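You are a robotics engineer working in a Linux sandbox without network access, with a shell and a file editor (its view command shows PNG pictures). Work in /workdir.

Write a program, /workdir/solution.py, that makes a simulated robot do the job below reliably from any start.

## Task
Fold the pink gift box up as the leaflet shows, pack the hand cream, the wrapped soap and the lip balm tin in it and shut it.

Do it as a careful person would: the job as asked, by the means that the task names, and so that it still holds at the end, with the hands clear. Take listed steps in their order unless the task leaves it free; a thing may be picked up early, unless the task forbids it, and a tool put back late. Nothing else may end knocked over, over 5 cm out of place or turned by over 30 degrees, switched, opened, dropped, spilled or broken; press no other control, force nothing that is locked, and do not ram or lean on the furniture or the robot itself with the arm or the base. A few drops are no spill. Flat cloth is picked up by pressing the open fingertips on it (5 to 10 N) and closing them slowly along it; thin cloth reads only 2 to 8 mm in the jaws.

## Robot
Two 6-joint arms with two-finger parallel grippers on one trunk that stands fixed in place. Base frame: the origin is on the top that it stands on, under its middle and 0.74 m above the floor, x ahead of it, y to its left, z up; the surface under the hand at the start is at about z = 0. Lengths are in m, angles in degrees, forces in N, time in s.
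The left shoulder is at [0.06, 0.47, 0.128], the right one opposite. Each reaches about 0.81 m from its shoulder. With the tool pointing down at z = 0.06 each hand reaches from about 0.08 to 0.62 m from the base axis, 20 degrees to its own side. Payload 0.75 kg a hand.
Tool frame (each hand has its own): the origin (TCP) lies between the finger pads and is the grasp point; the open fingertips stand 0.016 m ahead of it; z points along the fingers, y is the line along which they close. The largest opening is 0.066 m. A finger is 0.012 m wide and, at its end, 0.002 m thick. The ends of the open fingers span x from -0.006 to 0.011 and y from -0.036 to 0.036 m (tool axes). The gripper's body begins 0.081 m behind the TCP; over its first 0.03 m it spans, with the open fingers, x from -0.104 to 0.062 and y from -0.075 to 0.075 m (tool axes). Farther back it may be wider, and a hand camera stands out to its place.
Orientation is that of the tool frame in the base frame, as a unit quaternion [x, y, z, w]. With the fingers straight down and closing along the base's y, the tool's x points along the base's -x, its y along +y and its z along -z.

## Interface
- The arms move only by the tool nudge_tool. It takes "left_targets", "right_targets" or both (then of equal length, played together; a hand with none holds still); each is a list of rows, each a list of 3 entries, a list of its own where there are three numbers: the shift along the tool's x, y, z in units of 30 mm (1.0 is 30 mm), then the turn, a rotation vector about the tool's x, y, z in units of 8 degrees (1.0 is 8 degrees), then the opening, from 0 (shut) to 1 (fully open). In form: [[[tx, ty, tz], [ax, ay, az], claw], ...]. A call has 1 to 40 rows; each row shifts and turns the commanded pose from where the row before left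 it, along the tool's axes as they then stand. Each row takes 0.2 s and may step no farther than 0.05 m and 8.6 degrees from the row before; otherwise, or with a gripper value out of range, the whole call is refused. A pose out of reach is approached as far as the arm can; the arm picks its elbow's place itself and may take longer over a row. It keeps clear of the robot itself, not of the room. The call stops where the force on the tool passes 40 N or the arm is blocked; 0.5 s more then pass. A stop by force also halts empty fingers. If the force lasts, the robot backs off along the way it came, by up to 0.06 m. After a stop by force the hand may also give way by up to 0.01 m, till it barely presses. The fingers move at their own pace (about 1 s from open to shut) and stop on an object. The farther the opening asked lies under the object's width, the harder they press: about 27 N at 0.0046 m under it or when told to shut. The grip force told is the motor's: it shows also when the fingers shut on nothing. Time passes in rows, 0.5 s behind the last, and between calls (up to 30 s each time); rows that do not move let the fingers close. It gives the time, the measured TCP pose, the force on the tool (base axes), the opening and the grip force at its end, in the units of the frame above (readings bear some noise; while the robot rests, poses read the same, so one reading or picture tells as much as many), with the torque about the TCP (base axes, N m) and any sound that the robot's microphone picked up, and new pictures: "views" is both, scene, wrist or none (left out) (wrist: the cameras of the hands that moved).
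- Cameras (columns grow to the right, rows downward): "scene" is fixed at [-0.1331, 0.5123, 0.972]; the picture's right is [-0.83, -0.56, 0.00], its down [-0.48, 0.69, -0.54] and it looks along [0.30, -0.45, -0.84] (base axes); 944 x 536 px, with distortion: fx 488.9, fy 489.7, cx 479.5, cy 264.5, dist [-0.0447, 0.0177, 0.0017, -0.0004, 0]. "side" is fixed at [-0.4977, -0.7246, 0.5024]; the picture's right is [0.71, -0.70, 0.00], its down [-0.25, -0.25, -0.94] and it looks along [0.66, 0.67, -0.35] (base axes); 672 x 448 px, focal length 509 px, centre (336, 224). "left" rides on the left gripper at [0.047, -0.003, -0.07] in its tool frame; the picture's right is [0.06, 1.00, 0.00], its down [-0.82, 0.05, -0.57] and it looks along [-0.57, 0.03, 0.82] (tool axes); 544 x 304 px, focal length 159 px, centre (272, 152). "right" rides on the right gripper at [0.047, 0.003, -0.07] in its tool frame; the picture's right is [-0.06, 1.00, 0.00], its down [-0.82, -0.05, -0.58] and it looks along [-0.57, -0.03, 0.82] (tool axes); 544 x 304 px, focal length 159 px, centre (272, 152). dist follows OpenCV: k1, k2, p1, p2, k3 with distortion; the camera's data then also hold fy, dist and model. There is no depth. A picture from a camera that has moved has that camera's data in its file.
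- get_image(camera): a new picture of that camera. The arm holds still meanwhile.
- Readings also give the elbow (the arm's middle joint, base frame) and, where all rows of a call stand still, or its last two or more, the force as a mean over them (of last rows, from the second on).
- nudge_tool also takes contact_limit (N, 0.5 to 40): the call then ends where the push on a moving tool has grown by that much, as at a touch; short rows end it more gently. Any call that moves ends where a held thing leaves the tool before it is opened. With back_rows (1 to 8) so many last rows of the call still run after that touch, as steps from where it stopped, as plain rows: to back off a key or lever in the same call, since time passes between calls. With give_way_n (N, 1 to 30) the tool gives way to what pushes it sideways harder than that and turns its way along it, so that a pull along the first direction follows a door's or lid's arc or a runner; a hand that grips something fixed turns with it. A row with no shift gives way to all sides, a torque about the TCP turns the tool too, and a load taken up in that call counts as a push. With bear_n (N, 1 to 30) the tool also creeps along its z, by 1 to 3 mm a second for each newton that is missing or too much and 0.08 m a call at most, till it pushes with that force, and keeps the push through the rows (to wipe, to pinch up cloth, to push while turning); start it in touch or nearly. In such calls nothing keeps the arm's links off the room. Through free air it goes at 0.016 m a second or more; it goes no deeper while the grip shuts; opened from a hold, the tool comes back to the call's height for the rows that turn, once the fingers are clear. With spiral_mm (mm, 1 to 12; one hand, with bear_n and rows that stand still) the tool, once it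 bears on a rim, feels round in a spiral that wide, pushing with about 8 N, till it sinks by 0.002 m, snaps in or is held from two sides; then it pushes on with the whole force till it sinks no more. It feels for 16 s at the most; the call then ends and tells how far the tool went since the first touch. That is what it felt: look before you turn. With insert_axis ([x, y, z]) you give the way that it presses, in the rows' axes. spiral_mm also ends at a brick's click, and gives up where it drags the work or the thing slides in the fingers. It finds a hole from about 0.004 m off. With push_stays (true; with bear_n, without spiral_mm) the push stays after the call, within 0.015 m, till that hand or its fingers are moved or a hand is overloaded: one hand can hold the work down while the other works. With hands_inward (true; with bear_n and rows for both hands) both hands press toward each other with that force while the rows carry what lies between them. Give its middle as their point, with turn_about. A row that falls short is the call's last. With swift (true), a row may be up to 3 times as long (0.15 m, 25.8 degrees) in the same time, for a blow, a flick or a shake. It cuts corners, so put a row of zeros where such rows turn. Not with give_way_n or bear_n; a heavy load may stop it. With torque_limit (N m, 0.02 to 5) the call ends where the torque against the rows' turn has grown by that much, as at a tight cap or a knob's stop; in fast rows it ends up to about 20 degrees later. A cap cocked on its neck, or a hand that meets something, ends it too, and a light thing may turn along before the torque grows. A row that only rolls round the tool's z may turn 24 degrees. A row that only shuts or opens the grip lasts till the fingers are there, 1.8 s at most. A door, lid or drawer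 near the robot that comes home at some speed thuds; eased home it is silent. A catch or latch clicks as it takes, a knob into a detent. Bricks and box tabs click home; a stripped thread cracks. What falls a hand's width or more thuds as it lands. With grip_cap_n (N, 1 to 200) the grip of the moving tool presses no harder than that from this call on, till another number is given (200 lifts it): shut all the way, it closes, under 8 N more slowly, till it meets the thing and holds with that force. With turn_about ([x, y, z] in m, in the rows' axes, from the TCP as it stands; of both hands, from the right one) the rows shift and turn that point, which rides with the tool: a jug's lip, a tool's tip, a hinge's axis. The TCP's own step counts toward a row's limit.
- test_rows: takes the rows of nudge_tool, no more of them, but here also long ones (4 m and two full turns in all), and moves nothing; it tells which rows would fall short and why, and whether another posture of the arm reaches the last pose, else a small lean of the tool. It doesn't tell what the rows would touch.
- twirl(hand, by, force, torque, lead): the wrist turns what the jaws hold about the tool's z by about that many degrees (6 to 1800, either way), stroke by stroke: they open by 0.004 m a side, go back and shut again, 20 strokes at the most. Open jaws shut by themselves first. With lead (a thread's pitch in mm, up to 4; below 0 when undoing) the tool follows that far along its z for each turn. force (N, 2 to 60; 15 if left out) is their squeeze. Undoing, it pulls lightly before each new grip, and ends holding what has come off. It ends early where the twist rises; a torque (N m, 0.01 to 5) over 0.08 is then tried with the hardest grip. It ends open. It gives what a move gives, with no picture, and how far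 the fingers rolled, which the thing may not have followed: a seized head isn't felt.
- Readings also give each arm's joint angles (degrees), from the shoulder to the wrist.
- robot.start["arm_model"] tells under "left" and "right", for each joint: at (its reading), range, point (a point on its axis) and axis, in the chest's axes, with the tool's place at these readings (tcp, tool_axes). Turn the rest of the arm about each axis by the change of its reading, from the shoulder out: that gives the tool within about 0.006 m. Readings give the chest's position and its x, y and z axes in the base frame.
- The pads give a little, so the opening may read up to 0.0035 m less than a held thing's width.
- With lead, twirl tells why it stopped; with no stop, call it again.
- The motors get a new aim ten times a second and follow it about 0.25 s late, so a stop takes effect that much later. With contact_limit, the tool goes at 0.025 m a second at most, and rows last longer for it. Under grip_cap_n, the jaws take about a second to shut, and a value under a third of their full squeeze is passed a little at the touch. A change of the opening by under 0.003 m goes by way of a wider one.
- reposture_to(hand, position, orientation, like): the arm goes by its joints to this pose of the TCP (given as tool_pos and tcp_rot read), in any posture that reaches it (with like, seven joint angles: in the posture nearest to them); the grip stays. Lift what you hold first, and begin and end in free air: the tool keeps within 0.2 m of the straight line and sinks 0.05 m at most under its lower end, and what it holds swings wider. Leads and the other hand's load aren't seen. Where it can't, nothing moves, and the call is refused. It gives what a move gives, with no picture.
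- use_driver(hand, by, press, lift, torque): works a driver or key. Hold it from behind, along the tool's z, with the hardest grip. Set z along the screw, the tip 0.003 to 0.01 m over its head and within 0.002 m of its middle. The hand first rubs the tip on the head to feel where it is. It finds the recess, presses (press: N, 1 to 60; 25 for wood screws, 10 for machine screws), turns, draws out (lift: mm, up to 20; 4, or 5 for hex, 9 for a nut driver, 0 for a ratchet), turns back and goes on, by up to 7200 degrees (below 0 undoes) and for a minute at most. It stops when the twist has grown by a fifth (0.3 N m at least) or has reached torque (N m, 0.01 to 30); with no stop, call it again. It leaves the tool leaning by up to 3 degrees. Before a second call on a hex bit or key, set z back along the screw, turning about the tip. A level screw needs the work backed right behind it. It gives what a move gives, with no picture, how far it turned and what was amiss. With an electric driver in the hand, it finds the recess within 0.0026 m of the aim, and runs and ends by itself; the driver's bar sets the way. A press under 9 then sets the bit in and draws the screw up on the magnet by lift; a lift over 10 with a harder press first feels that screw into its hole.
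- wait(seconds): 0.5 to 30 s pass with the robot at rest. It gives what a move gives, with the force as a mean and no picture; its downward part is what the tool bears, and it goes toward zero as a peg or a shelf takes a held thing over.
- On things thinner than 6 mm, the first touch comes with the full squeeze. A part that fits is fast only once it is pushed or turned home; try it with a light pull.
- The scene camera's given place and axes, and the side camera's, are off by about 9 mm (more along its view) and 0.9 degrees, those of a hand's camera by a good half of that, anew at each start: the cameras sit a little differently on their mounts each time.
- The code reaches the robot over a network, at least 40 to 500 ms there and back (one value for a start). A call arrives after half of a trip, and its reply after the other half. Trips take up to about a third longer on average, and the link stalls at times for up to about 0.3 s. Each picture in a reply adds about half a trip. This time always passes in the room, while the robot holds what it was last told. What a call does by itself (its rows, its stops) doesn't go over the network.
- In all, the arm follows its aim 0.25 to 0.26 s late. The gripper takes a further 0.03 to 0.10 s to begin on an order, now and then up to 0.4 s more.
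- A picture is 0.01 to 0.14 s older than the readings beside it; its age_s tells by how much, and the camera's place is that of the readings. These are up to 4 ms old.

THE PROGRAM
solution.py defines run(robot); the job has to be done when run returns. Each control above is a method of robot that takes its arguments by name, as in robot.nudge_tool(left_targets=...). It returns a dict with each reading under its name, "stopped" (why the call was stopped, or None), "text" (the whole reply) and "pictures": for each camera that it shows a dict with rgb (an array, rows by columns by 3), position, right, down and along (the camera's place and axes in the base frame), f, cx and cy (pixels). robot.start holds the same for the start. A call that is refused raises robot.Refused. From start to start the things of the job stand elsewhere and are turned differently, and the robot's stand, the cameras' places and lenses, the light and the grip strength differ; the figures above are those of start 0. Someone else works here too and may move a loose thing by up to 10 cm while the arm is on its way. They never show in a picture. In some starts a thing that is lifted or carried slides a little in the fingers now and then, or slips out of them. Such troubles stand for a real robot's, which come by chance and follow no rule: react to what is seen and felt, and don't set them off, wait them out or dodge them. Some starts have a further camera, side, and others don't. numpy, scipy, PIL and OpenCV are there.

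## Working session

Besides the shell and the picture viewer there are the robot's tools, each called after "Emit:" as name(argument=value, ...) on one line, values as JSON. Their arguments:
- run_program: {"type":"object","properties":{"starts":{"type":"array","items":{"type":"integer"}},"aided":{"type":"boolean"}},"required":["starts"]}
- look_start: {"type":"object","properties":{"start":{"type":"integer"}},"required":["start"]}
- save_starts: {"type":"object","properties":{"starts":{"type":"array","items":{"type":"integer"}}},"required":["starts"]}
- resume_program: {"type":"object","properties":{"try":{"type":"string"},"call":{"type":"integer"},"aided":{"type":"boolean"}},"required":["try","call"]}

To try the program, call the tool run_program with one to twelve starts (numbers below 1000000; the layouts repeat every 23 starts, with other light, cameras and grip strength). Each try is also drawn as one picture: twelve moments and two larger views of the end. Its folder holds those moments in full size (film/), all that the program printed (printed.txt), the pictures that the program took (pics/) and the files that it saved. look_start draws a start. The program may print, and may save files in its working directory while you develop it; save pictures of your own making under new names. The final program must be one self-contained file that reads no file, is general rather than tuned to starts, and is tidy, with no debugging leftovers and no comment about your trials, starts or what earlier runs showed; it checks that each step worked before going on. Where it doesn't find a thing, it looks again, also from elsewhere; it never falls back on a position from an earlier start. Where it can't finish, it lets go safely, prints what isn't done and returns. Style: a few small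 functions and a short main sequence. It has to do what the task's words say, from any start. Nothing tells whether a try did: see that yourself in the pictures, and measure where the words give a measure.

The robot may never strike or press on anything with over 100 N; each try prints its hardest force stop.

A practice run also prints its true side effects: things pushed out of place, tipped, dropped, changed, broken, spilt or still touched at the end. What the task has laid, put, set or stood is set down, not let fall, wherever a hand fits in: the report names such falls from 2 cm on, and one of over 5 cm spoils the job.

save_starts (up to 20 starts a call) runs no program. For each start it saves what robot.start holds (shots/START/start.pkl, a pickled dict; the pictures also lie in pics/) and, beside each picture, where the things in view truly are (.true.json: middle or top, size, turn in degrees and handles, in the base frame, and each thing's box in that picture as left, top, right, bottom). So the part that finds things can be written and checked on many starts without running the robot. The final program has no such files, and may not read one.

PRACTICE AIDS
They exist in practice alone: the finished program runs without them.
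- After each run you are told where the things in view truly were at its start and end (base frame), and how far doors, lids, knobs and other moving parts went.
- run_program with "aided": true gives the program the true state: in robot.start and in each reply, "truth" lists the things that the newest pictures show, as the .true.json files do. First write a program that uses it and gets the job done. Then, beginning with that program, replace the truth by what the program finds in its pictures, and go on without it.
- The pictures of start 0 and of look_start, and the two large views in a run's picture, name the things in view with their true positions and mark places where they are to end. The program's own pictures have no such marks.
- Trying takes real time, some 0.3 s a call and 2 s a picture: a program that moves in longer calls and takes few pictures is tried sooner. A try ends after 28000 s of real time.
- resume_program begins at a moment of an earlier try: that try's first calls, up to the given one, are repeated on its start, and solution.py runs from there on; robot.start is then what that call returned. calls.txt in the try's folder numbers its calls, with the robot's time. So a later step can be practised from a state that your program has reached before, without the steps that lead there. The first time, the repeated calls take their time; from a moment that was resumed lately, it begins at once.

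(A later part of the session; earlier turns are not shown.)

```bash
cd /workdir && ls && cat mk.sh && cat dev/x.py && wc -l src/* && cat src/c_job.py | sed -n 1,420p
```

```text
__pycache__
dev
dry.py
dry2.py
leaf.py
lg.sh
ll.sh
lst.py
lst2.py
m0.png
m1.png
mk.sh
mont.py
pics
runs
shots
sm.sh
solution.py
src
st.sh
start0
su.sh
t.png
#!/bin/sh
cd /workdir; mkdir -p dev/state; cp -n runs/*/state/*.pk2 dev/state/ 2>/dev/null
if [ "$1" = final ]; then cat src/a_arm.py src/b_see.py src/c_job.py > solution.py; else cat src/a_arm.py src/b_see.py src/c_job.py dev/h2.py dev/x.py > solution.py; fi; python -m py_compile solution.py
LAST=11; STATE='356.7_0.2049.pk2'
  256 src/a_arm.py
  380 src/b_see.py
  624 src/c_job.py
 1260 total


# ---------------------------------------------------------------- working at the box

def chained(start, way):
    """The way with each pose in whichever of its two half turns follows on from the pose before."""
    poses = [start]
    for pose in way:
        poses.append(pose if np.sum(pose.axes[:, :2] * poses[-1].axes[:, :2]) > 0 else pose.half_turned())
    return poses[1:]


def drawn_back(arm, height):
    """The hand's aim drawn back along the fingers to this height, and set more upright if the arm needs that."""
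    pose = arm.aim.shifted(arm.aim.axes[:, 2] / arm.aim.axes[2, 2] * max(0, height - arm.aim.tips[2]))
    for _ in range(4):
        if not arm.reaches(pose):
            pose.axes = Rotation.from_rotvec(np.cross(Z, pose.axes[:, 2]) / 4).as_matrix() @ pose.axes
    return pose


def route(arm, goal, height, eye=None):
    """A way up, across and down to the goal, which ends with the camera toward eye or the arm's own end."""
    if goal.axes[:, 0] @ (vec(-0.3, np.sign(SHOULDER[arm.side][1]), 0) if eye is None else eye) < 0:
        goal = goal.half_turned()
    first, last = drawn_back(arm, height), goal.shifted(Z * max(0, height - goal.tips[2]))
    way = [arm.aim.shifted(0 * Z), first]
    for part in (1 / 3, 2 / 3):
        pose, swung = first.toward(last, part), arm.tool((1 - part) * arm.joints(first) + part * arm.joints(last))
        pose.axes = swung[:3, :3]
        if not arm.reaches(pose):
            pose.tips[:2] = moved(swung, FINGERTIPS)[:2]
        way.append(pose)
    return way + [last, goal]


class Bench:
    """The arms, the cameras and the box. The front arm faces the front wall, the back arm the lid."""

    def __init__(self, robot):
        self.robot, self.arms, self.box = robot, Arms(robot), Box(200, 0)
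        self.front, self.back, self.inward = self.arms.left, self.arms.right, 1
        self.cameras = {arm: HandCamera(arm, robot.start["pictures"][arm.side]) for arm in (self.front, self.back)}
        self.scene_pose = self.surveyed = None
        self.locked = False

    def orient(self):
        """Deal out the arms' roles. Inward is the sign of the box's x on the side of the trunk."""
        self.inward = 1 if cos(self.box.state[2]) < 0 else -1
        self.front, self.back = (self.arms.left, self.arms.right)[::self.inward]
        self.front.room_behind = 65

    def end(self, arm):
        """The sign of the box's y at this arm's end."""
        return 1 if arm is self.back else -1

    def pose(self, at, down, across, gap=0, force=0 * X, finger=0):
        """A pose given in the box's axes, with the jaws' middle or one finger (1 or -1) at that point."""
        z, axes = unit(down), self.box.pose[:3, :3]
        y = unit(across - z * (z @ across))
        return Pose(moved(self.box.pose, vec(*at) + finger * y * gap / 2),
                    axes @ np.column_stack([np.cross(y, z), y, z]), gap, axes @ force)

    def go(self, arm, *way, pace=10):
        self.arms.move({arm: chained(arm.aim, way)}, pace)

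    def together(self, *pairs, pace=10):
        """Move both hands through pairs of poses, the front hand's first."""
        self.arms.move({arm: chained(arm.aim, way) for arm, way in zip((self.front, self.back), zip(*pairs))}, pace)

    def braced(self, arm, *way, pace=10):
        """Move one hand while the other, which holds the box down, leans against its push."""
        held = (self.front if arm is self.back else self.back).aim
        self.together(*[(Pose(held.tips, held.axes, held.gap, held.force * Z - pose.force * vec(0.5, 0.5, 0)),
                         pose)[::self.end(arm)] for pose in way], pace=pace)

    def travel(self, arm, goal, height=90, eye=None):
        self.arms.move({arm: route(arm, goal, height, eye)}, 30)

    def hover(self, places, lean=0, tilt=0, turn=0):
        """Hold each hand of places open at its point, whose y is counted toward the front arm."""
        ways = {}
        for arm, (x, y, z) in places.items():
            own = np.sign(SHOULDER[arm.side][1])
            axes = rot(X, -own * lean) @ rot(Y, tilt) @ rot(Z, own * turn) @ np.column_stack([own * Y, own * X, -Z])
            ways[arm] = route(arm, Pose((x, y * self.inward, z), axes, WIDEST), min(z, 100), axes[:, 0])
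        self.arms.move(ways, 30)

    def hold(self, arm, x, y, force, lean=35, height=3):
        """Press on the card at this point. A lid that stands up is laid back on the table by that."""
        def pose(angle, above, force=0):
            point = 85 * Y + rot(X, angle) @ vec(x, y - 85, height + 5 * sin(lean) + above)
            return self.pose(point, (0, -self.end(arm) * sin(lean), -cos(lean)), X, 0, -force * Z)

        raised = max(self.box["back wall"], 0) if y > 85 else 0
        self.travel(arm, pose(raised, 20), 110)
        self.box["back wall"] -= raised
        self.go(arm, *[pose(angle, 1) for angle in np.arange(raised, 3, -12)], pose(0, 1), pose(0, 0, force), pace=6)

    def lower(self, arm, way):
        """Go from pose to pose till the hand bears on something, and tell whether it stayed free."""
        for pose in way:
            if arm.force[2] < 7:
                self.go(arm, pose)
        return arm.force[2] < 7

    def park(self):
        self.hover({self.front: (320, 330, 200), self.back: (320, -330, 200)})

    def wait(self, seconds):
        self.arms.call("wait", seconds=seconds)

    def picture(self, camera):
        return View(self.robot.get_image(camera=camera)["pictures"][camera])

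    def view(self, arm=None):
        """A new, calibrated view from this arm's camera or, with none, from the scene camera."""
        if arm:
            return self.cameras[arm].place(self.picture(arm.side))
        view = self.picture("scene")
        view.place(self.scene_pose, self.box.pose[:3, 3], 2.5, 0.3)
        return view

    def look(self, *arms):
        """Find the box anew, and tell how far it has moved."""
        before = self.box.state[:3].copy()
        if not self.box.track([self.view(arm) for arm in (None, *arms)]):
            raise Failed("the box can't be made out")
        return np.linalg.norm((self.box.state[:3] - before) * vec(1, 1, 2))

    def survey(self):
        """Look at the box with both hands above it, unless that has just been done."""
        if self.surveyed == (self.front.aim, self.back.aim):
            return
        if self.box["back wall"] < 25:
            self.hover({self.front: (180, 85, 170), self.back: (180, -295, 170)})
        else:
            self.hover({self.back: (180, -305, 110)}, 11)
            self.hover({self.front: (180, 85, 170)})
        for arm in (self.front, self.back):
            self.arms.anchor(arm)
        self.look(self.front, self.back)
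        self.surveyed = self.front.aim, self.back.aim

    def pin(self, arm, *where):
        """Hold the box down, and make sure with the other hand's camera that it lies where it lay."""
        self.hold(arm, *where)
        if self.look(self.front if arm is self.back else self.back) > 15:
            raise Failed("the box has moved")

    def slide(self, way):
        """Shift and turn the box with both hands pressed on it."""
        def presses(z, force=0):
            return [self.pose((0, spot, z), (0, -0.25 * np.sign(spot), -1), X, 0, -force * Z)
                    for spot in (-110 if self.box["front wall"] < 5 else -50, 170)]

        for arm, pose in zip((self.front, self.back), presses(25)):
            self.travel(arm, pose, 110)
        pairs = [presses(6), presses(5, 8), presses(5, 8)]
        for _ in range(4):
            self.box.state[:3] += way / 4
            pairs.append(presses(5, 8))
            for last, new in zip(*pairs[-2:]):
                last.force = new.force = 4.5 * unit(new.tips - last.tips) - 8 * Z
        self.together(*pairs, presses(6), presses(30), pace=6)

    def astride(self, z, gap=0, force=0, tilt=0):
        """The pose that has the front wall between the jaws, with the box tipped forward by tilt."""
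        turn = rot(X, tilt)
        return self.pose(vec(0, -89.7, 0) + turn @ vec(0, 4.9, z), turn @ -Z, Y, gap, -force * Z)

    def seize(self):
        self.travel(self.front, self.astride(70, 36), 110, -X)
        self.go(self.front, self.astride(30, 36), *[self.astride(30)] * 3, pace=7)

    def release(self):
        self.go(self.front, self.astride(30, 0, 2), *[self.astride(30, 30)] * 3, self.astride(80, 30), pace=7)

    def tow(self, way):
        """Shift and turn the box by its front wall."""
        self.seize()
        poses = []
        for _ in range(4):
            self.box.state[:3] += way / 4
            poses.append(self.astride(30, 0, 2))
        self.go(self.front, *poses, pace=7)
        self.release()

    def bring(self, x, y, leeway=1.0):
        """Put the box in this place, square between the arms."""
        for tries in range(5):
            self.survey()
            way = vec(x, y * self.inward, 90 + 90 * self.inward) - self.box.state[:3]
            way[2] = (way[2] + 180) % 360 - 180
            if np.all(abs(way) < vec(6, 9, 3) * (leeway + tries / 4)):
                return
            (self.tow if self.locked else self.slide)(way)
        raise Failed("the box doesn't slide into place")

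    def back_off(self):
        """Set down what the hands hold, let go and draw them back."""
        for arm in (self.front, self.back):
            try:
                if arm.width > arm.aim.gap + 20:
                    self.lower(arm, [arm.aim.shifted(-drop * Z) for drop in np.arange(0, arm.aim.tips[2] - 5, 4)])
                loose = Pose(arm.aim.tips, arm.aim.axes, min(arm.width + 10, WIDEST))
                self.go(arm, arm.aim.shifted(0 * Z), loose, loose)
                self.go(arm, drawn_back(arm, min(arm.aim.tips[2] + 60, 150)))
                self.arms.anchor(arm)
            except (Failed, self.robot.Refused) as trouble:
                print(f"The {arm.side} hand is not free: {trouble}")


# ---------------------------------------------------------------- the steps

def find_blank(bench):
    """Find the flat box in a picture of the scene camera, and give that view."""
    box, view, fits = bench.box, bench.picture("scene"), []
    rough = box.search(view, range(0, 360, 10), 300)
    for box.state in (rough[0], next(state for state in rough if cos(state[2] - rough[0][2]) < 0)):
        box.state, tried = box.search(view, range(-9, 10, 3), 40)[0], copy.copy(view)
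        fits.append((box.fit([tried], np.r_[30, 30, 10, np.zeros(len(PANELS))]), box.state, tried))
    agree, box.state, view = max(fits, key=lambda fit: fit[0])
    if agree < 150:
        bench.park()
        raise Failed("the flat box is not in view")
    return view


def take_bearings(bench):
    """Find the flat box, and calibrate the arms and the cameras on it."""
    box, scene = bench.box, find_blank(bench)
    scene_from_box = np.linalg.inv(box.pose) @ scene.pose
    bench.orient()
    shots = {bench.back: [], bench.front: []}
    for arm in shots:
        arm.recalibrate(np.zeros(6))
    for x, y, z, *stance in ((180, -90, 180, 0, 0, 0), (250, -130, 130, 20, 0, 25), (240, -10, 150, 0, 10, -20),
                             (130, 0, 130, -5, -10, 60), (130, -70, 110, 10, 0, -10), (200, -130, 140, 5, -15, 80)):
        bench.hover({bench.front: (x, y + 160, z), bench.back: (x, y - 160, z)}, *stance)
        for arm in shots:
            shots[arm].append(bench.picture(arm.side))
    scene = find_blank(bench)
    if np.linalg.norm((np.linalg.inv(box.pose) @ scene.pose @ np.linalg.inv(scene_from_box))[:2, 3]) > 6:
        raise Failed("the box has moved")
    scene_from_box = np.linalg.inv(box.pose) @ scene.pose
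    shots = {bench.cameras[arm]: views for arm, views in shots.items()}
    for camera, views in shots.items():
        camera.find_mount(views)
    calibrate(box, shots, (55, 40, 30, 20, 14, 9, 6, 4, 3))
    calibrate(box, shots, (12, 8, 5, 4, 3, 3))
    bench.scene_pose = box.pose @ scene_from_box


class Edge:
    """The free edge of a panel that lies on the table, which a hand swings up about its crease."""

    def __init__(self, bench, arm, panel, y, width):
        _, crease, self.out, _ = PANELS[panel]
        self.bench, self.arm, self.pivot, self.width = bench, arm, crease + vec(0, y, 1.5), width

    def at(self, angle):
        """The edge's lower corner, and the directions outward along the panel and across it."""
        along, across = self.out * cos(angle) + Z * sin(angle), Z * cos(angle) - self.out * sin(angle)
        return self.pivot + self.width * along - 1.5 * across, along, across

    def pry(self, push):
        """Press the shut fingers against the cut edge and lift it till it takes a set. Tell whether they held on."""
        bench, arm, out, sideways, z = self.bench, self.arm, self.out, abs(self.out[0]) * Y, 1

        def pose(angle, lift=0, push=0, off=1, above=0):
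            corner, along, across = self.at(angle)
            return bench.pose(corner + off * out + (z + above) * Z, 0.07 * out - Z - 0.21 * sideways,
                              out + 0.09 * sideways, 0, lift * across - push * along)

        bench.travel(arm, pose(0, off=10, above=20), 80)
        bench.go(arm, pose(0, off=9, above=6), pose(0, -5, off=9), pace=5)
        z += arm.settle()
        bench.braced(arm, pose(0, -9, 4, 9), pose(0, -9, 4), *[pose(0, lift, push) for lift in range(-9, -1)], pace=3)
        bench.braced(arm, *[pose(angle, 200 / self.width * min(1, angle / 15), push) for angle in np.linspace(0, 45, 5)], pace=6)
        held = np.linalg.norm(arm.actual().tips - arm.aim.tips) < 12
        bench.braced(arm, pose(45), pose(35, off=17))
        return held

    def hooked(self, angle, lift=0, off=0, above=0):
        """The pose that has the inside of one open finger behind the edge."""
        lean, gap = np.interp(angle, (60, 120), (20, 48)), np.interp(angle, (45, 110), (WIDEST, 30))
        corner, along, across = self.at(angle)
        down = -self.out * sin(lean) - Z * cos(lean)
        point = corner + 11 * (down if angle + lean < 90 else -along) + off * self.out + above * Z
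        return self.bench.pose(point, down, Z * sin(lean) - self.out * cos(lean), gap, lift * across, 1)

    def reach_behind(self, angle):
        self.bench.travel(self.arm, self.hooked(angle, off=14, above=25), self.arm.aim.tips[2])
        self.bench.go(self.arm, self.hooked(angle, off=12), pace=6)

    def overfold(self, start, to):
        """Card springs back, so fold it far beyond square and keep it there for a while."""
        angles = [start, *(angle for angle in (30, 45, 65, 80, 90, 110, 130) if start < angle < to), to]
        self.bench.go(self.arm, *[self.hooked(angle, 160 / self.width) for angle in angles],
                      self.hooked(to, 320 / self.width), pace=6)
        self.bench.wait(12)
        self.bench.go(self.arm, *map(self.hooked, (120, 90, 65)), self.hooked(65, above=50))


def stand_up(bench, panel, y, width, to, least):
    """Crease a panel with the back hand so that it stands upright."""
    edge, angle = Edge(bench, bench.back, panel, y, width), bench.box[panel]
    bench.box.expect({panel: 90})
    if angle < 10 and not any(edge.pry(14) for _ in range(3)):
        raise Failed(f"the fingers slip off the {panel}")
    edge.reach_behind(max(17, angle - 15))
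    edge.overfold(max(17, angle - 15), to + 6 * (angle > 65))
    bench.survey()
    if bench.box[panel] < least:
        raise Failed(f"the {panel} doesn't stand up")


def named(sign, panel):
    return ("left " if sign < 0 else "right ") + panel


def raise_side(bench, near):
    """Fold up the side near the trunk (1) or far from it (-1)."""
    sign = near * bench.inward
    bench.bring(*((200, -55) if near > 0 else (165, -75)))
    bench.pin(bench.front, -sign * (25 + 20 * near), 32 + 10 * near, 24)
    for ear in ("front ear", "back ear"):
        bench.box[named(sign, ear)] = -15
    stand_up(bench, named(sign, "side"), 64, 51, 155 + 3 * near, 83)


def turn_ear(bench, arm, sign):
    """Pinch an ear from above, twist it far inward and bring it back to square."""
    end = bench.end(arm)

    def pose(angle, gap=0, above=0, off=0):
        along = rot(Z, end * sign * angle) @ (end * Y)
        across = np.cross(Z, along)
        return bench.pose(vec(87 * sign, 83.2 * end - 1.6, 38 + above) + 32 * along - off * end * sign * across, -Z, across, gap)

    way = [pose(0, 56, 30, 8), pose(0, 56, 0, 8), pose(0), pose(0), pose(0), *map(pose, np.linspace(19, 153, 8))]
    way = min((chained(first, way) for first in (way[0], way[0].half_turned())),
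              key=lambda way: abs(np.unwrap([arm.joints(pose)[5] for pose in way], period=360)).max())
    bench.travel(arm, way[0], 90, way[0].axes[:, 0])
    bench.go(arm, *way[1:])
    bench.wait(8)
    bench.go(arm, *map(pose, (132, 111, 90)), pose(90, 24), pose(90, 24), pose(90, 24, 30))


def turn_ears(bench, which):
    arm, holder, y = (bench.back, bench.front, -110) if which == "back" else (bench.front, bench.back, 115)
    ears = {sign: named(sign, which + " ear") for sign in (bench.inward, -bench.inward)}
    bench.bring(200, -55, leeway=2.5)
    bench.pin(holder, 0, y, 12)
    for sign, ear in ears.items():
        if bench.box[ear] < 60:
            bench.box.expect({ear: 90})
            turn_ear(bench, arm, sign)
    bench.survey()
    if min(bench.box[ear] for ear in ears.values()) < 60:
        raise Failed("an ear sticks out")


def raise_front(bench):
    """Swing the front wall up against the ears."""
    arm, start = bench.front, max(0, bench.box["front wall"] - 19)
    edge = Edge(bench, arm, "front wall", 0, 108)

    def behind(angle, off=2):
        lean, (corner, along, across) = np.interp(angle, (45, 90), (0, 18)), edge.at(angle)
        depth = np.interp(angle, (0, 25, 55, 80), (4, 9, 10, 18))
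        return bench.pose(corner - depth * along - off * Y, (0, sin(lean), -cos(lean)), Y, 0, 1.5 * across)

    if bench.box["front wall"] < 9:
        edge.pry(11)
        bench.go(arm, behind(25, 28), behind(start, 20))
    else:
        bench.travel(arm, behind(start, 30), 120)
    bench.go(arm, *[behind(angle) for angle in (start, 12, 25, 40, 55, 68, 80, 90) if angle >= start], pace=8)


def roll_front(bench):
    """Roll the inner wall over the ears till both walls lie between the jaws."""
    def pose(angle):
        lean = np.interp(angle, (90, 160), (30, 0))
        along, across = vec(0, sin(angle), cos(angle)), vec(0, cos(angle), -sin(angle))
        return bench.pose(vec(0, -83, 52) + 40 * along, (0, sin(lean), -cos(lean)), vec(0, cos(lean), sin(lean)),
                          min(WIDEST, (40 * sin(angle) + 10) / cos(lean)), 3 * across, -1)

    if bench.box["front wall"] > 25 and bench.box["wall top"] + bench.box["inner wall"] > 60:
        outside, upright = (bench.pose((0, y, 33), (0, sin(46), -cos(46)), Y, WIDEST, finger=1) for y in (-145, -93))
        bench.travel(bench.front, outside, 120, -X)
        bench.go(bench.front, upright, pace=5)
    else:
        raise_front(bench)
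        bench.go(bench.front, *map(pose, (20, 45, 70)), pace=5)
    bench.go(bench.front, *map(pose, (80, 90, 110, 130, 150, 165)), pace=5)


def pinch_front(bench):
    """Pinch the doubled wall at its foot, with a new grip whenever it sticks, and bear down till both tabs click."""
    arm, astride = bench.front, bench.astride
    for _ in range(16):
        if arm.width > 10:
            bench.go(arm, *[astride(7, arm.width + 3.5)] * 2)
            bench.go(arm, *[astride(16, 7)] * 4)
        elif bench.arms.clicks < 2:
            bench.go(arm, *[astride(15, 7, 26)] * 15, pace=2)
    gap = max(30, arm.width + 10)
    bench.go(arm, astride(15, 7, 8), *[astride(16, gap)] * 3, astride(80, gap))


def lock_front(bench):
    """Double the front wall over the ears and press its tabs home."""
    box = bench.box
    bench.bring(200, -55, leeway=2.5)
    bench.pin(bench.back, 0, 50, 20)
    box.expect({panel: box[panel] for panel in ("front wall", "wall top", "inner wall")})
    if box["front wall"] < 72:
```

```bash
cd /workdir && sed -n 420,624p src/c_job.py
```

```text
    if box["front wall"] < 72:
        bench.arms.clicks = 0
        roll_front(bench)
        box["front wall"], box["wall top"], box["inner wall"] = 90, 82, 98
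        pinch_front(bench)
    bench.hold(bench.front, 0, -83, 28, 10, 54)
    bench.wait(12)
    if bench.arms.clicks < 2:
        raise Failed("the tabs don't click home")
    bench.locked, box.unsure = True, []


def raise_wing(bench, near):
    sign = near * bench.inward
    bench.bring(176, 66)
    bench.pin(bench.front, -sign * (26 + 12 * near), 188, 24, 28)
    bench.box.expect({"back wall": 15})
    stand_up(bench, named(sign, "wing"), 240, 43, 151, 85)


def raise_flap(bench):
    """Put a finger under the flap's edge, press the lid down in front of it and crease the flap."""
    arm = bench.back

    def under(y, z):
        return bench.pose((0, y, z), (0, -sin(38), -cos(38)), Y, WIDEST, finger=-1)

    bench.bring(200, 74, leeway=1.2)
    bench.travel(arm, under(375, 50), 130, -X)
    bench.go(arm, under(352, 18), under(324, 11))
    bench.hold(bench.front, 0, 168, 24, 28)
    bench.box.expect({"back wall": 15, "flap": 78})
    Edge(bench, arm, "flap", 0, 43).overfold(30, 134)
    bench.survey()
    if bench.box["flap"] < 65:
        raise Failed("the flap doesn't stand up")


def on_lid(bench, angle, reach, lean, force=1, off=0):
    """The pose that has the shut fingers on the lid's outside, this far from its hinge, at this angle to the table."""
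    along, across = vec(0, cos(angle), sin(angle)), vec(0, -sin(angle), cos(angle))
    hinge = vec(0, 85, 1.5) + rot(X, min(angle, 90)) @ (50.9 * Y)
    return bench.pose(hinge + reach * along - (3 + off) * across, (0, -sin(lean), -cos(lean)), X, 0, force * across)


def raise_lid(bench, reach, seconds):
    """Fold the back wall up with the lid, which the fingers first meet this far from its hinge."""
    def pose(angle):
        return on_lid(bench, angle, np.interp(angle, (55, 80), (reach, 140)), 45, off=np.interp(angle, (8, 40), (13, 0)))

    bench.bring(200, 74, leeway=2)
    lies_flat = bench.box["back wall"] < 6
    if lies_flat:
        bench.seize()
        bench.go(bench.front, bench.astride(30, tilt=14), pace=3)
    bench.travel(bench.back, on_lid(bench, 8, reach + 45, 45, 0, 18))
    bench.go(bench.back, pose(8))
    if lies_flat:
        bench.release()
    bench.hold(bench.front, 0, -35, 16, 23)
    bench.box.expect({"back wall": 48})
    bench.go(bench.back, *map(pose, (25, 40, 55, 70, 80, 90, 103)))
    bench.wait(seconds)
    bench.go(bench.back, *map(pose, (90, 75, 60, 45, 35)))
    bench.survey()
    if bench.box["back wall"] < 30:
        raise Failed("the lid doesn't stay up")


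def over(arm, gift):
    """The pose of the open hand over a gift, leaning along it and away from the shoulder as far as the arm needs."""
    outward = np.degrees(np.arctan2(*(gift.state[:2] - SHOULDER[arm.side][:2])[::-1]))
    heading = gift.state[2] + 180 * (cos(gift.state[2] - outward) < 0)
    poses = [Pose((*gift.state[:2], 70), rot(Z, heading) @ rot(Y, 180 + lean), WIDEST) for lean in (18, 22, 26, 30, 35)]
    return next((pose for pose in poses if arm.reaches(pose.shifted(5 * Z))), poses[-1])


def approach(bench, gift):
    """Find a gift, from several places if need be, and go on till the hand's camera shows it under the hand."""
    arm = bench.front
    for x, y in ((160, 240), (180, 60), (260, 260), (90, 200), (250, 150)):
        bench.hover({arm: (x, y, 120)}, -24)
        for _ in range(4):
            if not gift.find(bench.view(arm)):
                break
            goal, last = over(arm, gift), arm.aim
            bench.arms.move({arm: [goal]}, 20)
            if last.steps_to(goal, 10) == 1:
                return
    raise Failed("it is not in view")


def pick(bench, gift):
    """Lift a gift. The jaws open only a little wider than it and feel their way down, as another may lie close by."""
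    approach(bench, gift)
    arm, axes, low = bench.front, bench.front.aim.axes, gift.state[3] + 6.5
    for play, aside in ((14, 0), (7, 0), (8, 3), (8, -3), (30, 0)):
        spot, gap = vec(*gift.state[:2], 0) + aside * axes[:, 1], min(gift.width + play, WIDEST)
        bench.go(arm, Pose(spot + 38 * Z, axes, gap))
        if bench.lower(arm, [Pose(spot + z * Z, axes, gap) for z in np.arange(27, low + 3, -3.5)]):
            bench.go(arm, *[Pose(spot + low * Z, axes, gap) for gap in (gap, gap, 0, 0, 0)])
            bench.go(arm, arm.aim.shifted(26 * Z))
            return
    raise Failed("the fingers don't get down beside it")


def pack(bench, gift, across, along, turn):
    """Set a gift down in the box, this far from the middle toward the far side and the lid, turned from crosswise."""
    arm = bench.front

    def held(z, along=along, turn=turn):
        heading = bench.box.state[2] + (turn - 90) * bench.inward
        return Pose(moved(bench.box.pose, vec(-bench.inward * across, along, z)),
                    rot(Z, heading - np.degrees(np.arctan2(axes[1, 1], axes[0, 1]))) @ axes, 0)

    bench.bring(180, -15, leeway=2)
    if gift.is_in(bench.box, bench.view(arm)):
        return
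    pick(bench, gift)
    axes = arm.aim.axes
    for way in ([held(80, -135, 0)], [held(80), held(32)]):
        if arm.width < 12:
            raise Failed("it is not in the hand")
        bench.arms.move({arm: way})
    bench.lower(arm, map(held, (26, 20, 15, 11, 8)))
    loose = Pose(arm.aim.tips, arm.aim.axes, min(arm.width + 11, WIDEST))
    bench.go(arm, *[loose] * 4, loose.shifted(Z * (78 - loose.tips[2])))
    bench.survey()
    if not gift.is_in(bench.box, bench.view(arm)):
        raise Failed("it is not in the box")


def shut(bench):
    """Lower the lid, tuck its flap in behind the front wall and press it home."""
    front, back, box = bench.front, bench.back, bench.box

    def lid(angle, force=1):
        return on_lid(bench, angle, np.interp(angle, (115, 158), (135, 90)), np.interp(angle, (90, 170), (55, 20)), force)

    def finger(at, force=0 * X):
        return bench.pose(at, (0, sin(42), -cos(42)), Y, 0, force)

    def flap(angle, fold, force=0, off=0):
        return finger(vec(0, 79 - off, 52.4) + rot(X, angle) @ (163 * Y + rot(X, fold) @ (24 * Y)), force * Y)

    bench.survey()
    if box["lid"] < 70:
        bench.bring(180, -15, leeway=2)
    start = np.clip(box["back wall"] - 13, 28, 75)
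    box.expect({"lid": 92, "back wall": 88})
    bench.travel(front, finger((0, -82, 75)), 90, -X)
    bench.go(front, finger((0, -82, 56)), finger((0, -82, 55), -10 * Z), pace=6)
    bench.go(back, *[lid(angle) for angle in (start, 55, 70, 85, 100, 115, 130, 145) if angle >= start], pace=7)
    bench.go(front, finger((0, -82, 58)), finger((0, -100, 66)), flap(158, 75, off=20), pace=6)
    bench.go(back, lid(158), pace=7)
    bench.go(front, flap(158, 115, 3), pace=4)
    bench.together((flap(169, 112, 3), lid(169, 2)), pace=4)
    bench.go(front, flap(169, 90, off=20))
    bench.go(back, lid(180, 12), pace=4)
    bench.wait(25)
    bench.go(back, *[lid(angle, 0) for angle in (180, 170, 160, 140)])
    bench.wait(15)
    bench.survey()
    if box["back wall"] + box["lid"] < 175:
        raise Failed("the lid doesn't stay down")


STEPS = (("find the box", take_bearings),
         ("fold up the far side", raise_side, -1),
         ("fold up the near side", raise_side, 1),
         ("turn in the back ears", turn_ears, "back"),
         ("turn in the front ears", turn_ears, "front"),
         ("lock the front wall", lock_front),
         ("fold up the back wall", raise_lid, 185, 3),
         ("fold the near wing", raise_wing, 1),
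         ("fold the far wing", raise_wing, -1),
         ("fold the flap", raise_flap),
         ("stand the lid up again", raise_lid, 140, 15),
         ("pack the hand cream", pack, Gift("green", 90, 30), -3, 32, 0),
         ("pack the soap", pack, Gift("purple", 70, 44), 25, -26, 90),
         ("pack the lip balm", pack, Gift("gold", 53, 53), -31, -22, 0),
         ("shut the box", shut),
         ("take the hands away", Bench.park))


def attempt(bench, name, step, *arguments):
    for _ in range(10):
        try:
            step(bench, *arguments)
            return True
        except (Failed, bench.robot.Refused) as trouble:
            print(f"Trying to {name}: {trouble}")
            bench.back_off()
    return False


def run(robot):
    bench = Bench(robot)
    for arm in (bench.front, bench.back):
        bench.arms.anchor(arm)
    for i, step in enumerate(STEPS):
        if not attempt(bench, *step):
            print("Not done:", "; ".join(name for name, *_ in STEPS[i:]))
            return
    print("The box is folded, packed and shut.")
```

```bash
cd /workdir && diff dev/src_087/c_job.py src/c_job.py; diff dev/src_087/a_arm.py src/a_arm.py; diff dev/src_087/b_see.py src/b_see.py; ls dev; ls runs | tail -30
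```

```text
90,93c90,98
<         """Press on the card at this point."""
<         down, z = (0, -self.end(arm) * sin(lean), -cos(lean)), height + 5 * sin(lean)
<         self.travel(arm, self.pose((x, y, z + 20), down, X), 110)
<         self.go(arm, self.pose((x, y, z + 1), down, X), self.pose((x, y, z), down, X, 0, -force * Z), pace=6)
---
>         """Press on the card at this point. A lid that stands up is laid back on the table by that."""
>         def pose(angle, above, force=0):
>             point = 85 * Y + rot(X, angle) @ vec(x, y - 85, height + 5 * sin(lean) + above)
>             return self.pose(point, (0, -self.end(arm) * sin(lean), -cos(lean)), X, 0, -force * Z)
> 
>         raised = max(self.box["back wall"], 0) if y > 85 else 0
>         self.travel(arm, pose(raised, 20), 110)
>         self.box["back wall"] -= raised
>         self.go(arm, *[pose(angle, 1) for angle in np.arange(raised, 3, -12)], pose(0, 1), pose(0, 0, force), pace=6)
154c159
<         pairs = [presses(5), presses(4, 8), presses(4, 8)]
---
>         pairs = [presses(6), presses(5, 8), presses(5, 8)]
157c162
<             pairs.append(presses(4, 8))
---
>             pairs.append(presses(5, 8))
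160c165
<         self.together(*pairs, presses(5), presses(30), pace=6)
---
>         self.together(*pairs, presses(6), presses(30), pace=6)
162,164c167,177
<     def astride(self, z, gap=0, force=0):
<         """The pose that has the upright front wall between the jaws."""
<         return self.pose((0, -84.8, z), -Z, Y, gap, -force * Z)
---
>     def astride(self, z, gap=0, force=0, tilt=0):
>         """The pose that has the front wall between the jaws, with the box tipped forward by tilt."""
>         turn = rot(X, tilt)
>         return self.pose(vec(0, -89.7, 0) + turn @ vec(0, 4.9, z), turn @ -Z, Y, gap, -force * Z)
> 
>     def seize(self):
>         self.travel(self.front, self.astride(70, 36), 110, -X)
>         self.go(self.front, self.astride(30, 36), *[self.astride(30)] * 3, pace=7)
> 
>     def release(self):
>         self.go(self.front, self.astride(30, 0, 2), *[self.astride(30, 30)] * 3, self.astride(80, 30), pace=7)
168,169c181,182
<         self.travel(self.front, self.astride(70, 36), 110, -X)
<         poses = [self.astride(30, 36), *[self.astride(30)] * 4]
---
>         self.seize()
>         poses = []
173c186,187
<         self.go(self.front, *poses, *[self.astride(30, 30)] * 3, self.astride(80, 30), pace=7)
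---
>         self.go(self.front, *poses, pace=7)
>         self.release()
187c201
<         """Let go of whatever the hands are on and draw them back."""
---
>         """Set down what the hands hold, let go and draw them back."""
189d202
<             loose = Pose(arm.aim.tips, arm.aim.axes, min(arm.width + 10, WIDEST))
190a204,206
>                 if arm.width > arm.aim.gap + 20:
>                     self.lower(arm, [arm.aim.shifted(-drop * Z) for drop in np.arange(0, arm.aim.tips[2] - 5, 4)])
>                 loose = Pose(arm.aim.tips, arm.aim.axes, min(arm.width + 10, WIDEST))
264,265c280,281
<         bench.braced(arm, *[pose(angle, 200 / self.width * min(1, angle / 15), push) for angle in np.linspace(0, 45, 5)], pace=3)
<         held = np.linalg.norm(arm.actual().tips - arm.aim.tips) < 10
---
>         bench.braced(arm, *[pose(angle, 200 / self.width * min(1, angle / 15), push) for angle in np.linspace(0, 45, 5)], pace=6)
>         held = np.linalg.norm(arm.actual().tips - arm.aim.tips) < 12
410c426
<     bench.wait(6)
---
>     bench.wait(12)
419a436
>     bench.box.expect({"back wall": 15})
423,440d439
< def set_lid_ajar(bench):
<     """Lift the lid by a wing, so that it stays clear of the table."""
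<     arm, sign = bench.back, -bench.inward
< 
<     def pose(angle, gap=0, above=0):
<         return bench.pose(vec(71 * sign, 85, above) + rot(X, angle) @ vec(0, 160, 29), (0.2 * sign, 0, -1), X, gap)
< 
<     bench.pin(bench.front, 0, 10, 14, 25)
<     bench.box.expect({"back wall": 13})
<     bench.travel(arm, pose(0, 40, 40))
<     bench.go(arm, pose(0, 40), *map(pose, (0, 0, 0, 15, 30, 42)))
<     bench.wait(6)
<     bench.go(arm, pose(15), pose(15, 30), pose(15, 30), pose(15, 30, 50))
<     bench.survey()
<     if bench.box["back wall"] < 7:
<         raise Failed("the lid still lies on the table")
< 
< 
449,451d447
<     if bench.box["back wall"] < 7:
<         set_lid_ajar(bench)
<     bench.box.expect({"back wall": 8, "flap": 78})
454a451
>     bench.box.expect({"back wall": 15, "flap": 78})
468,469c465,466
< def raise_lid(bench):
<     """Fold the back wall up with the lid."""
---
> def raise_lid(bench, reach, seconds):
>     """Fold the back wall up with the lid, which the fingers first meet this far from its hinge."""
471c468
<         return on_lid(bench, angle, 140, 45, off=np.interp(angle, (8, 40), (13, 0)))
---
>         return on_lid(bench, angle, np.interp(angle, (55, 80), (reach, 140)), 45, off=np.interp(angle, (8, 40), (13, 0)))
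474,476c471,479
<     if bench.box["back wall"] < 5:
<         set_lid_ajar(bench)
<     bench.pin(bench.front, 0, -35, 16, 23)
---
>     lies_flat = bench.box["back wall"] < 6
>     if lies_flat:
>         bench.seize()
>         bench.go(bench.front, bench.astride(30, tilt=14), pace=3)
>     bench.travel(bench.back, on_lid(bench, 8, reach + 45, 45, 0, 18))
>     bench.go(bench.back, pose(8))
>     if lies_flat:
>         bench.release()
>     bench.hold(bench.front, 0, -35, 16, 23)
478,480c481,482
<     bench.travel(bench.back, on_lid(bench, 8, 180, 45, 0, 18))
<     bench.go(bench.back, *map(pose, (8, 25, 40, 55, 70, 80, 90, 103)))
<     bench.wait(15)
---
>     bench.go(bench.back, *map(pose, (25, 40, 55, 70, 80, 90, 103)))
>     bench.wait(seconds)
538c540
<     for way in ([held(72, -135, 0)], [held(72), held(28)]):
---
>     for way in ([held(80, -135, 0)], [held(80), held(32)]):
542c544
<     bench.lower(arm, map(held, (21, 15, 11, 8)))
---
>     bench.lower(arm, map(held, (26, 20, 15, 11, 8)))
590a593
>          ("fold up the back wall", raise_lid, 185, 3),
594c597
<          ("fold up the back wall", raise_lid),
---
>          ("stand the lid up again", raise_lid, 140, 15),
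L.py
an1.py
an2.py
an3.py
an4.py
col.py
e1.py
e1_full.py
e2.py
e3.py
e4.py
e5.py
e6.py
ed.py
g1.py
g2.py
g3.py
h.py
h2.py
j0.py
j0_good.py
j0_old.py
kin0.py
lay.py
lay2.py
lib0.py
lib1.py
mean.npy
outline.py
plot.py
prystat.py
src_064
src_065
src_068
src_073
src_080
src_087
state
t1.py
t2.py
t3.py
t4.py
vis0.py
x.py
080_start79
080_start80
080_start84
080_start90
081_start71
082_start71
083_start65
084_start65
085_start46
085_start49
085_start58
085_start65
085_start70
085_start71
085_start73
085_start84
086_start65
087_start100
087_start101
087_start102
087_start103
087_start104
087_start105
087_start106
087_start107
087_start108
087_start109
087_start110
087_start111
088_start100
```

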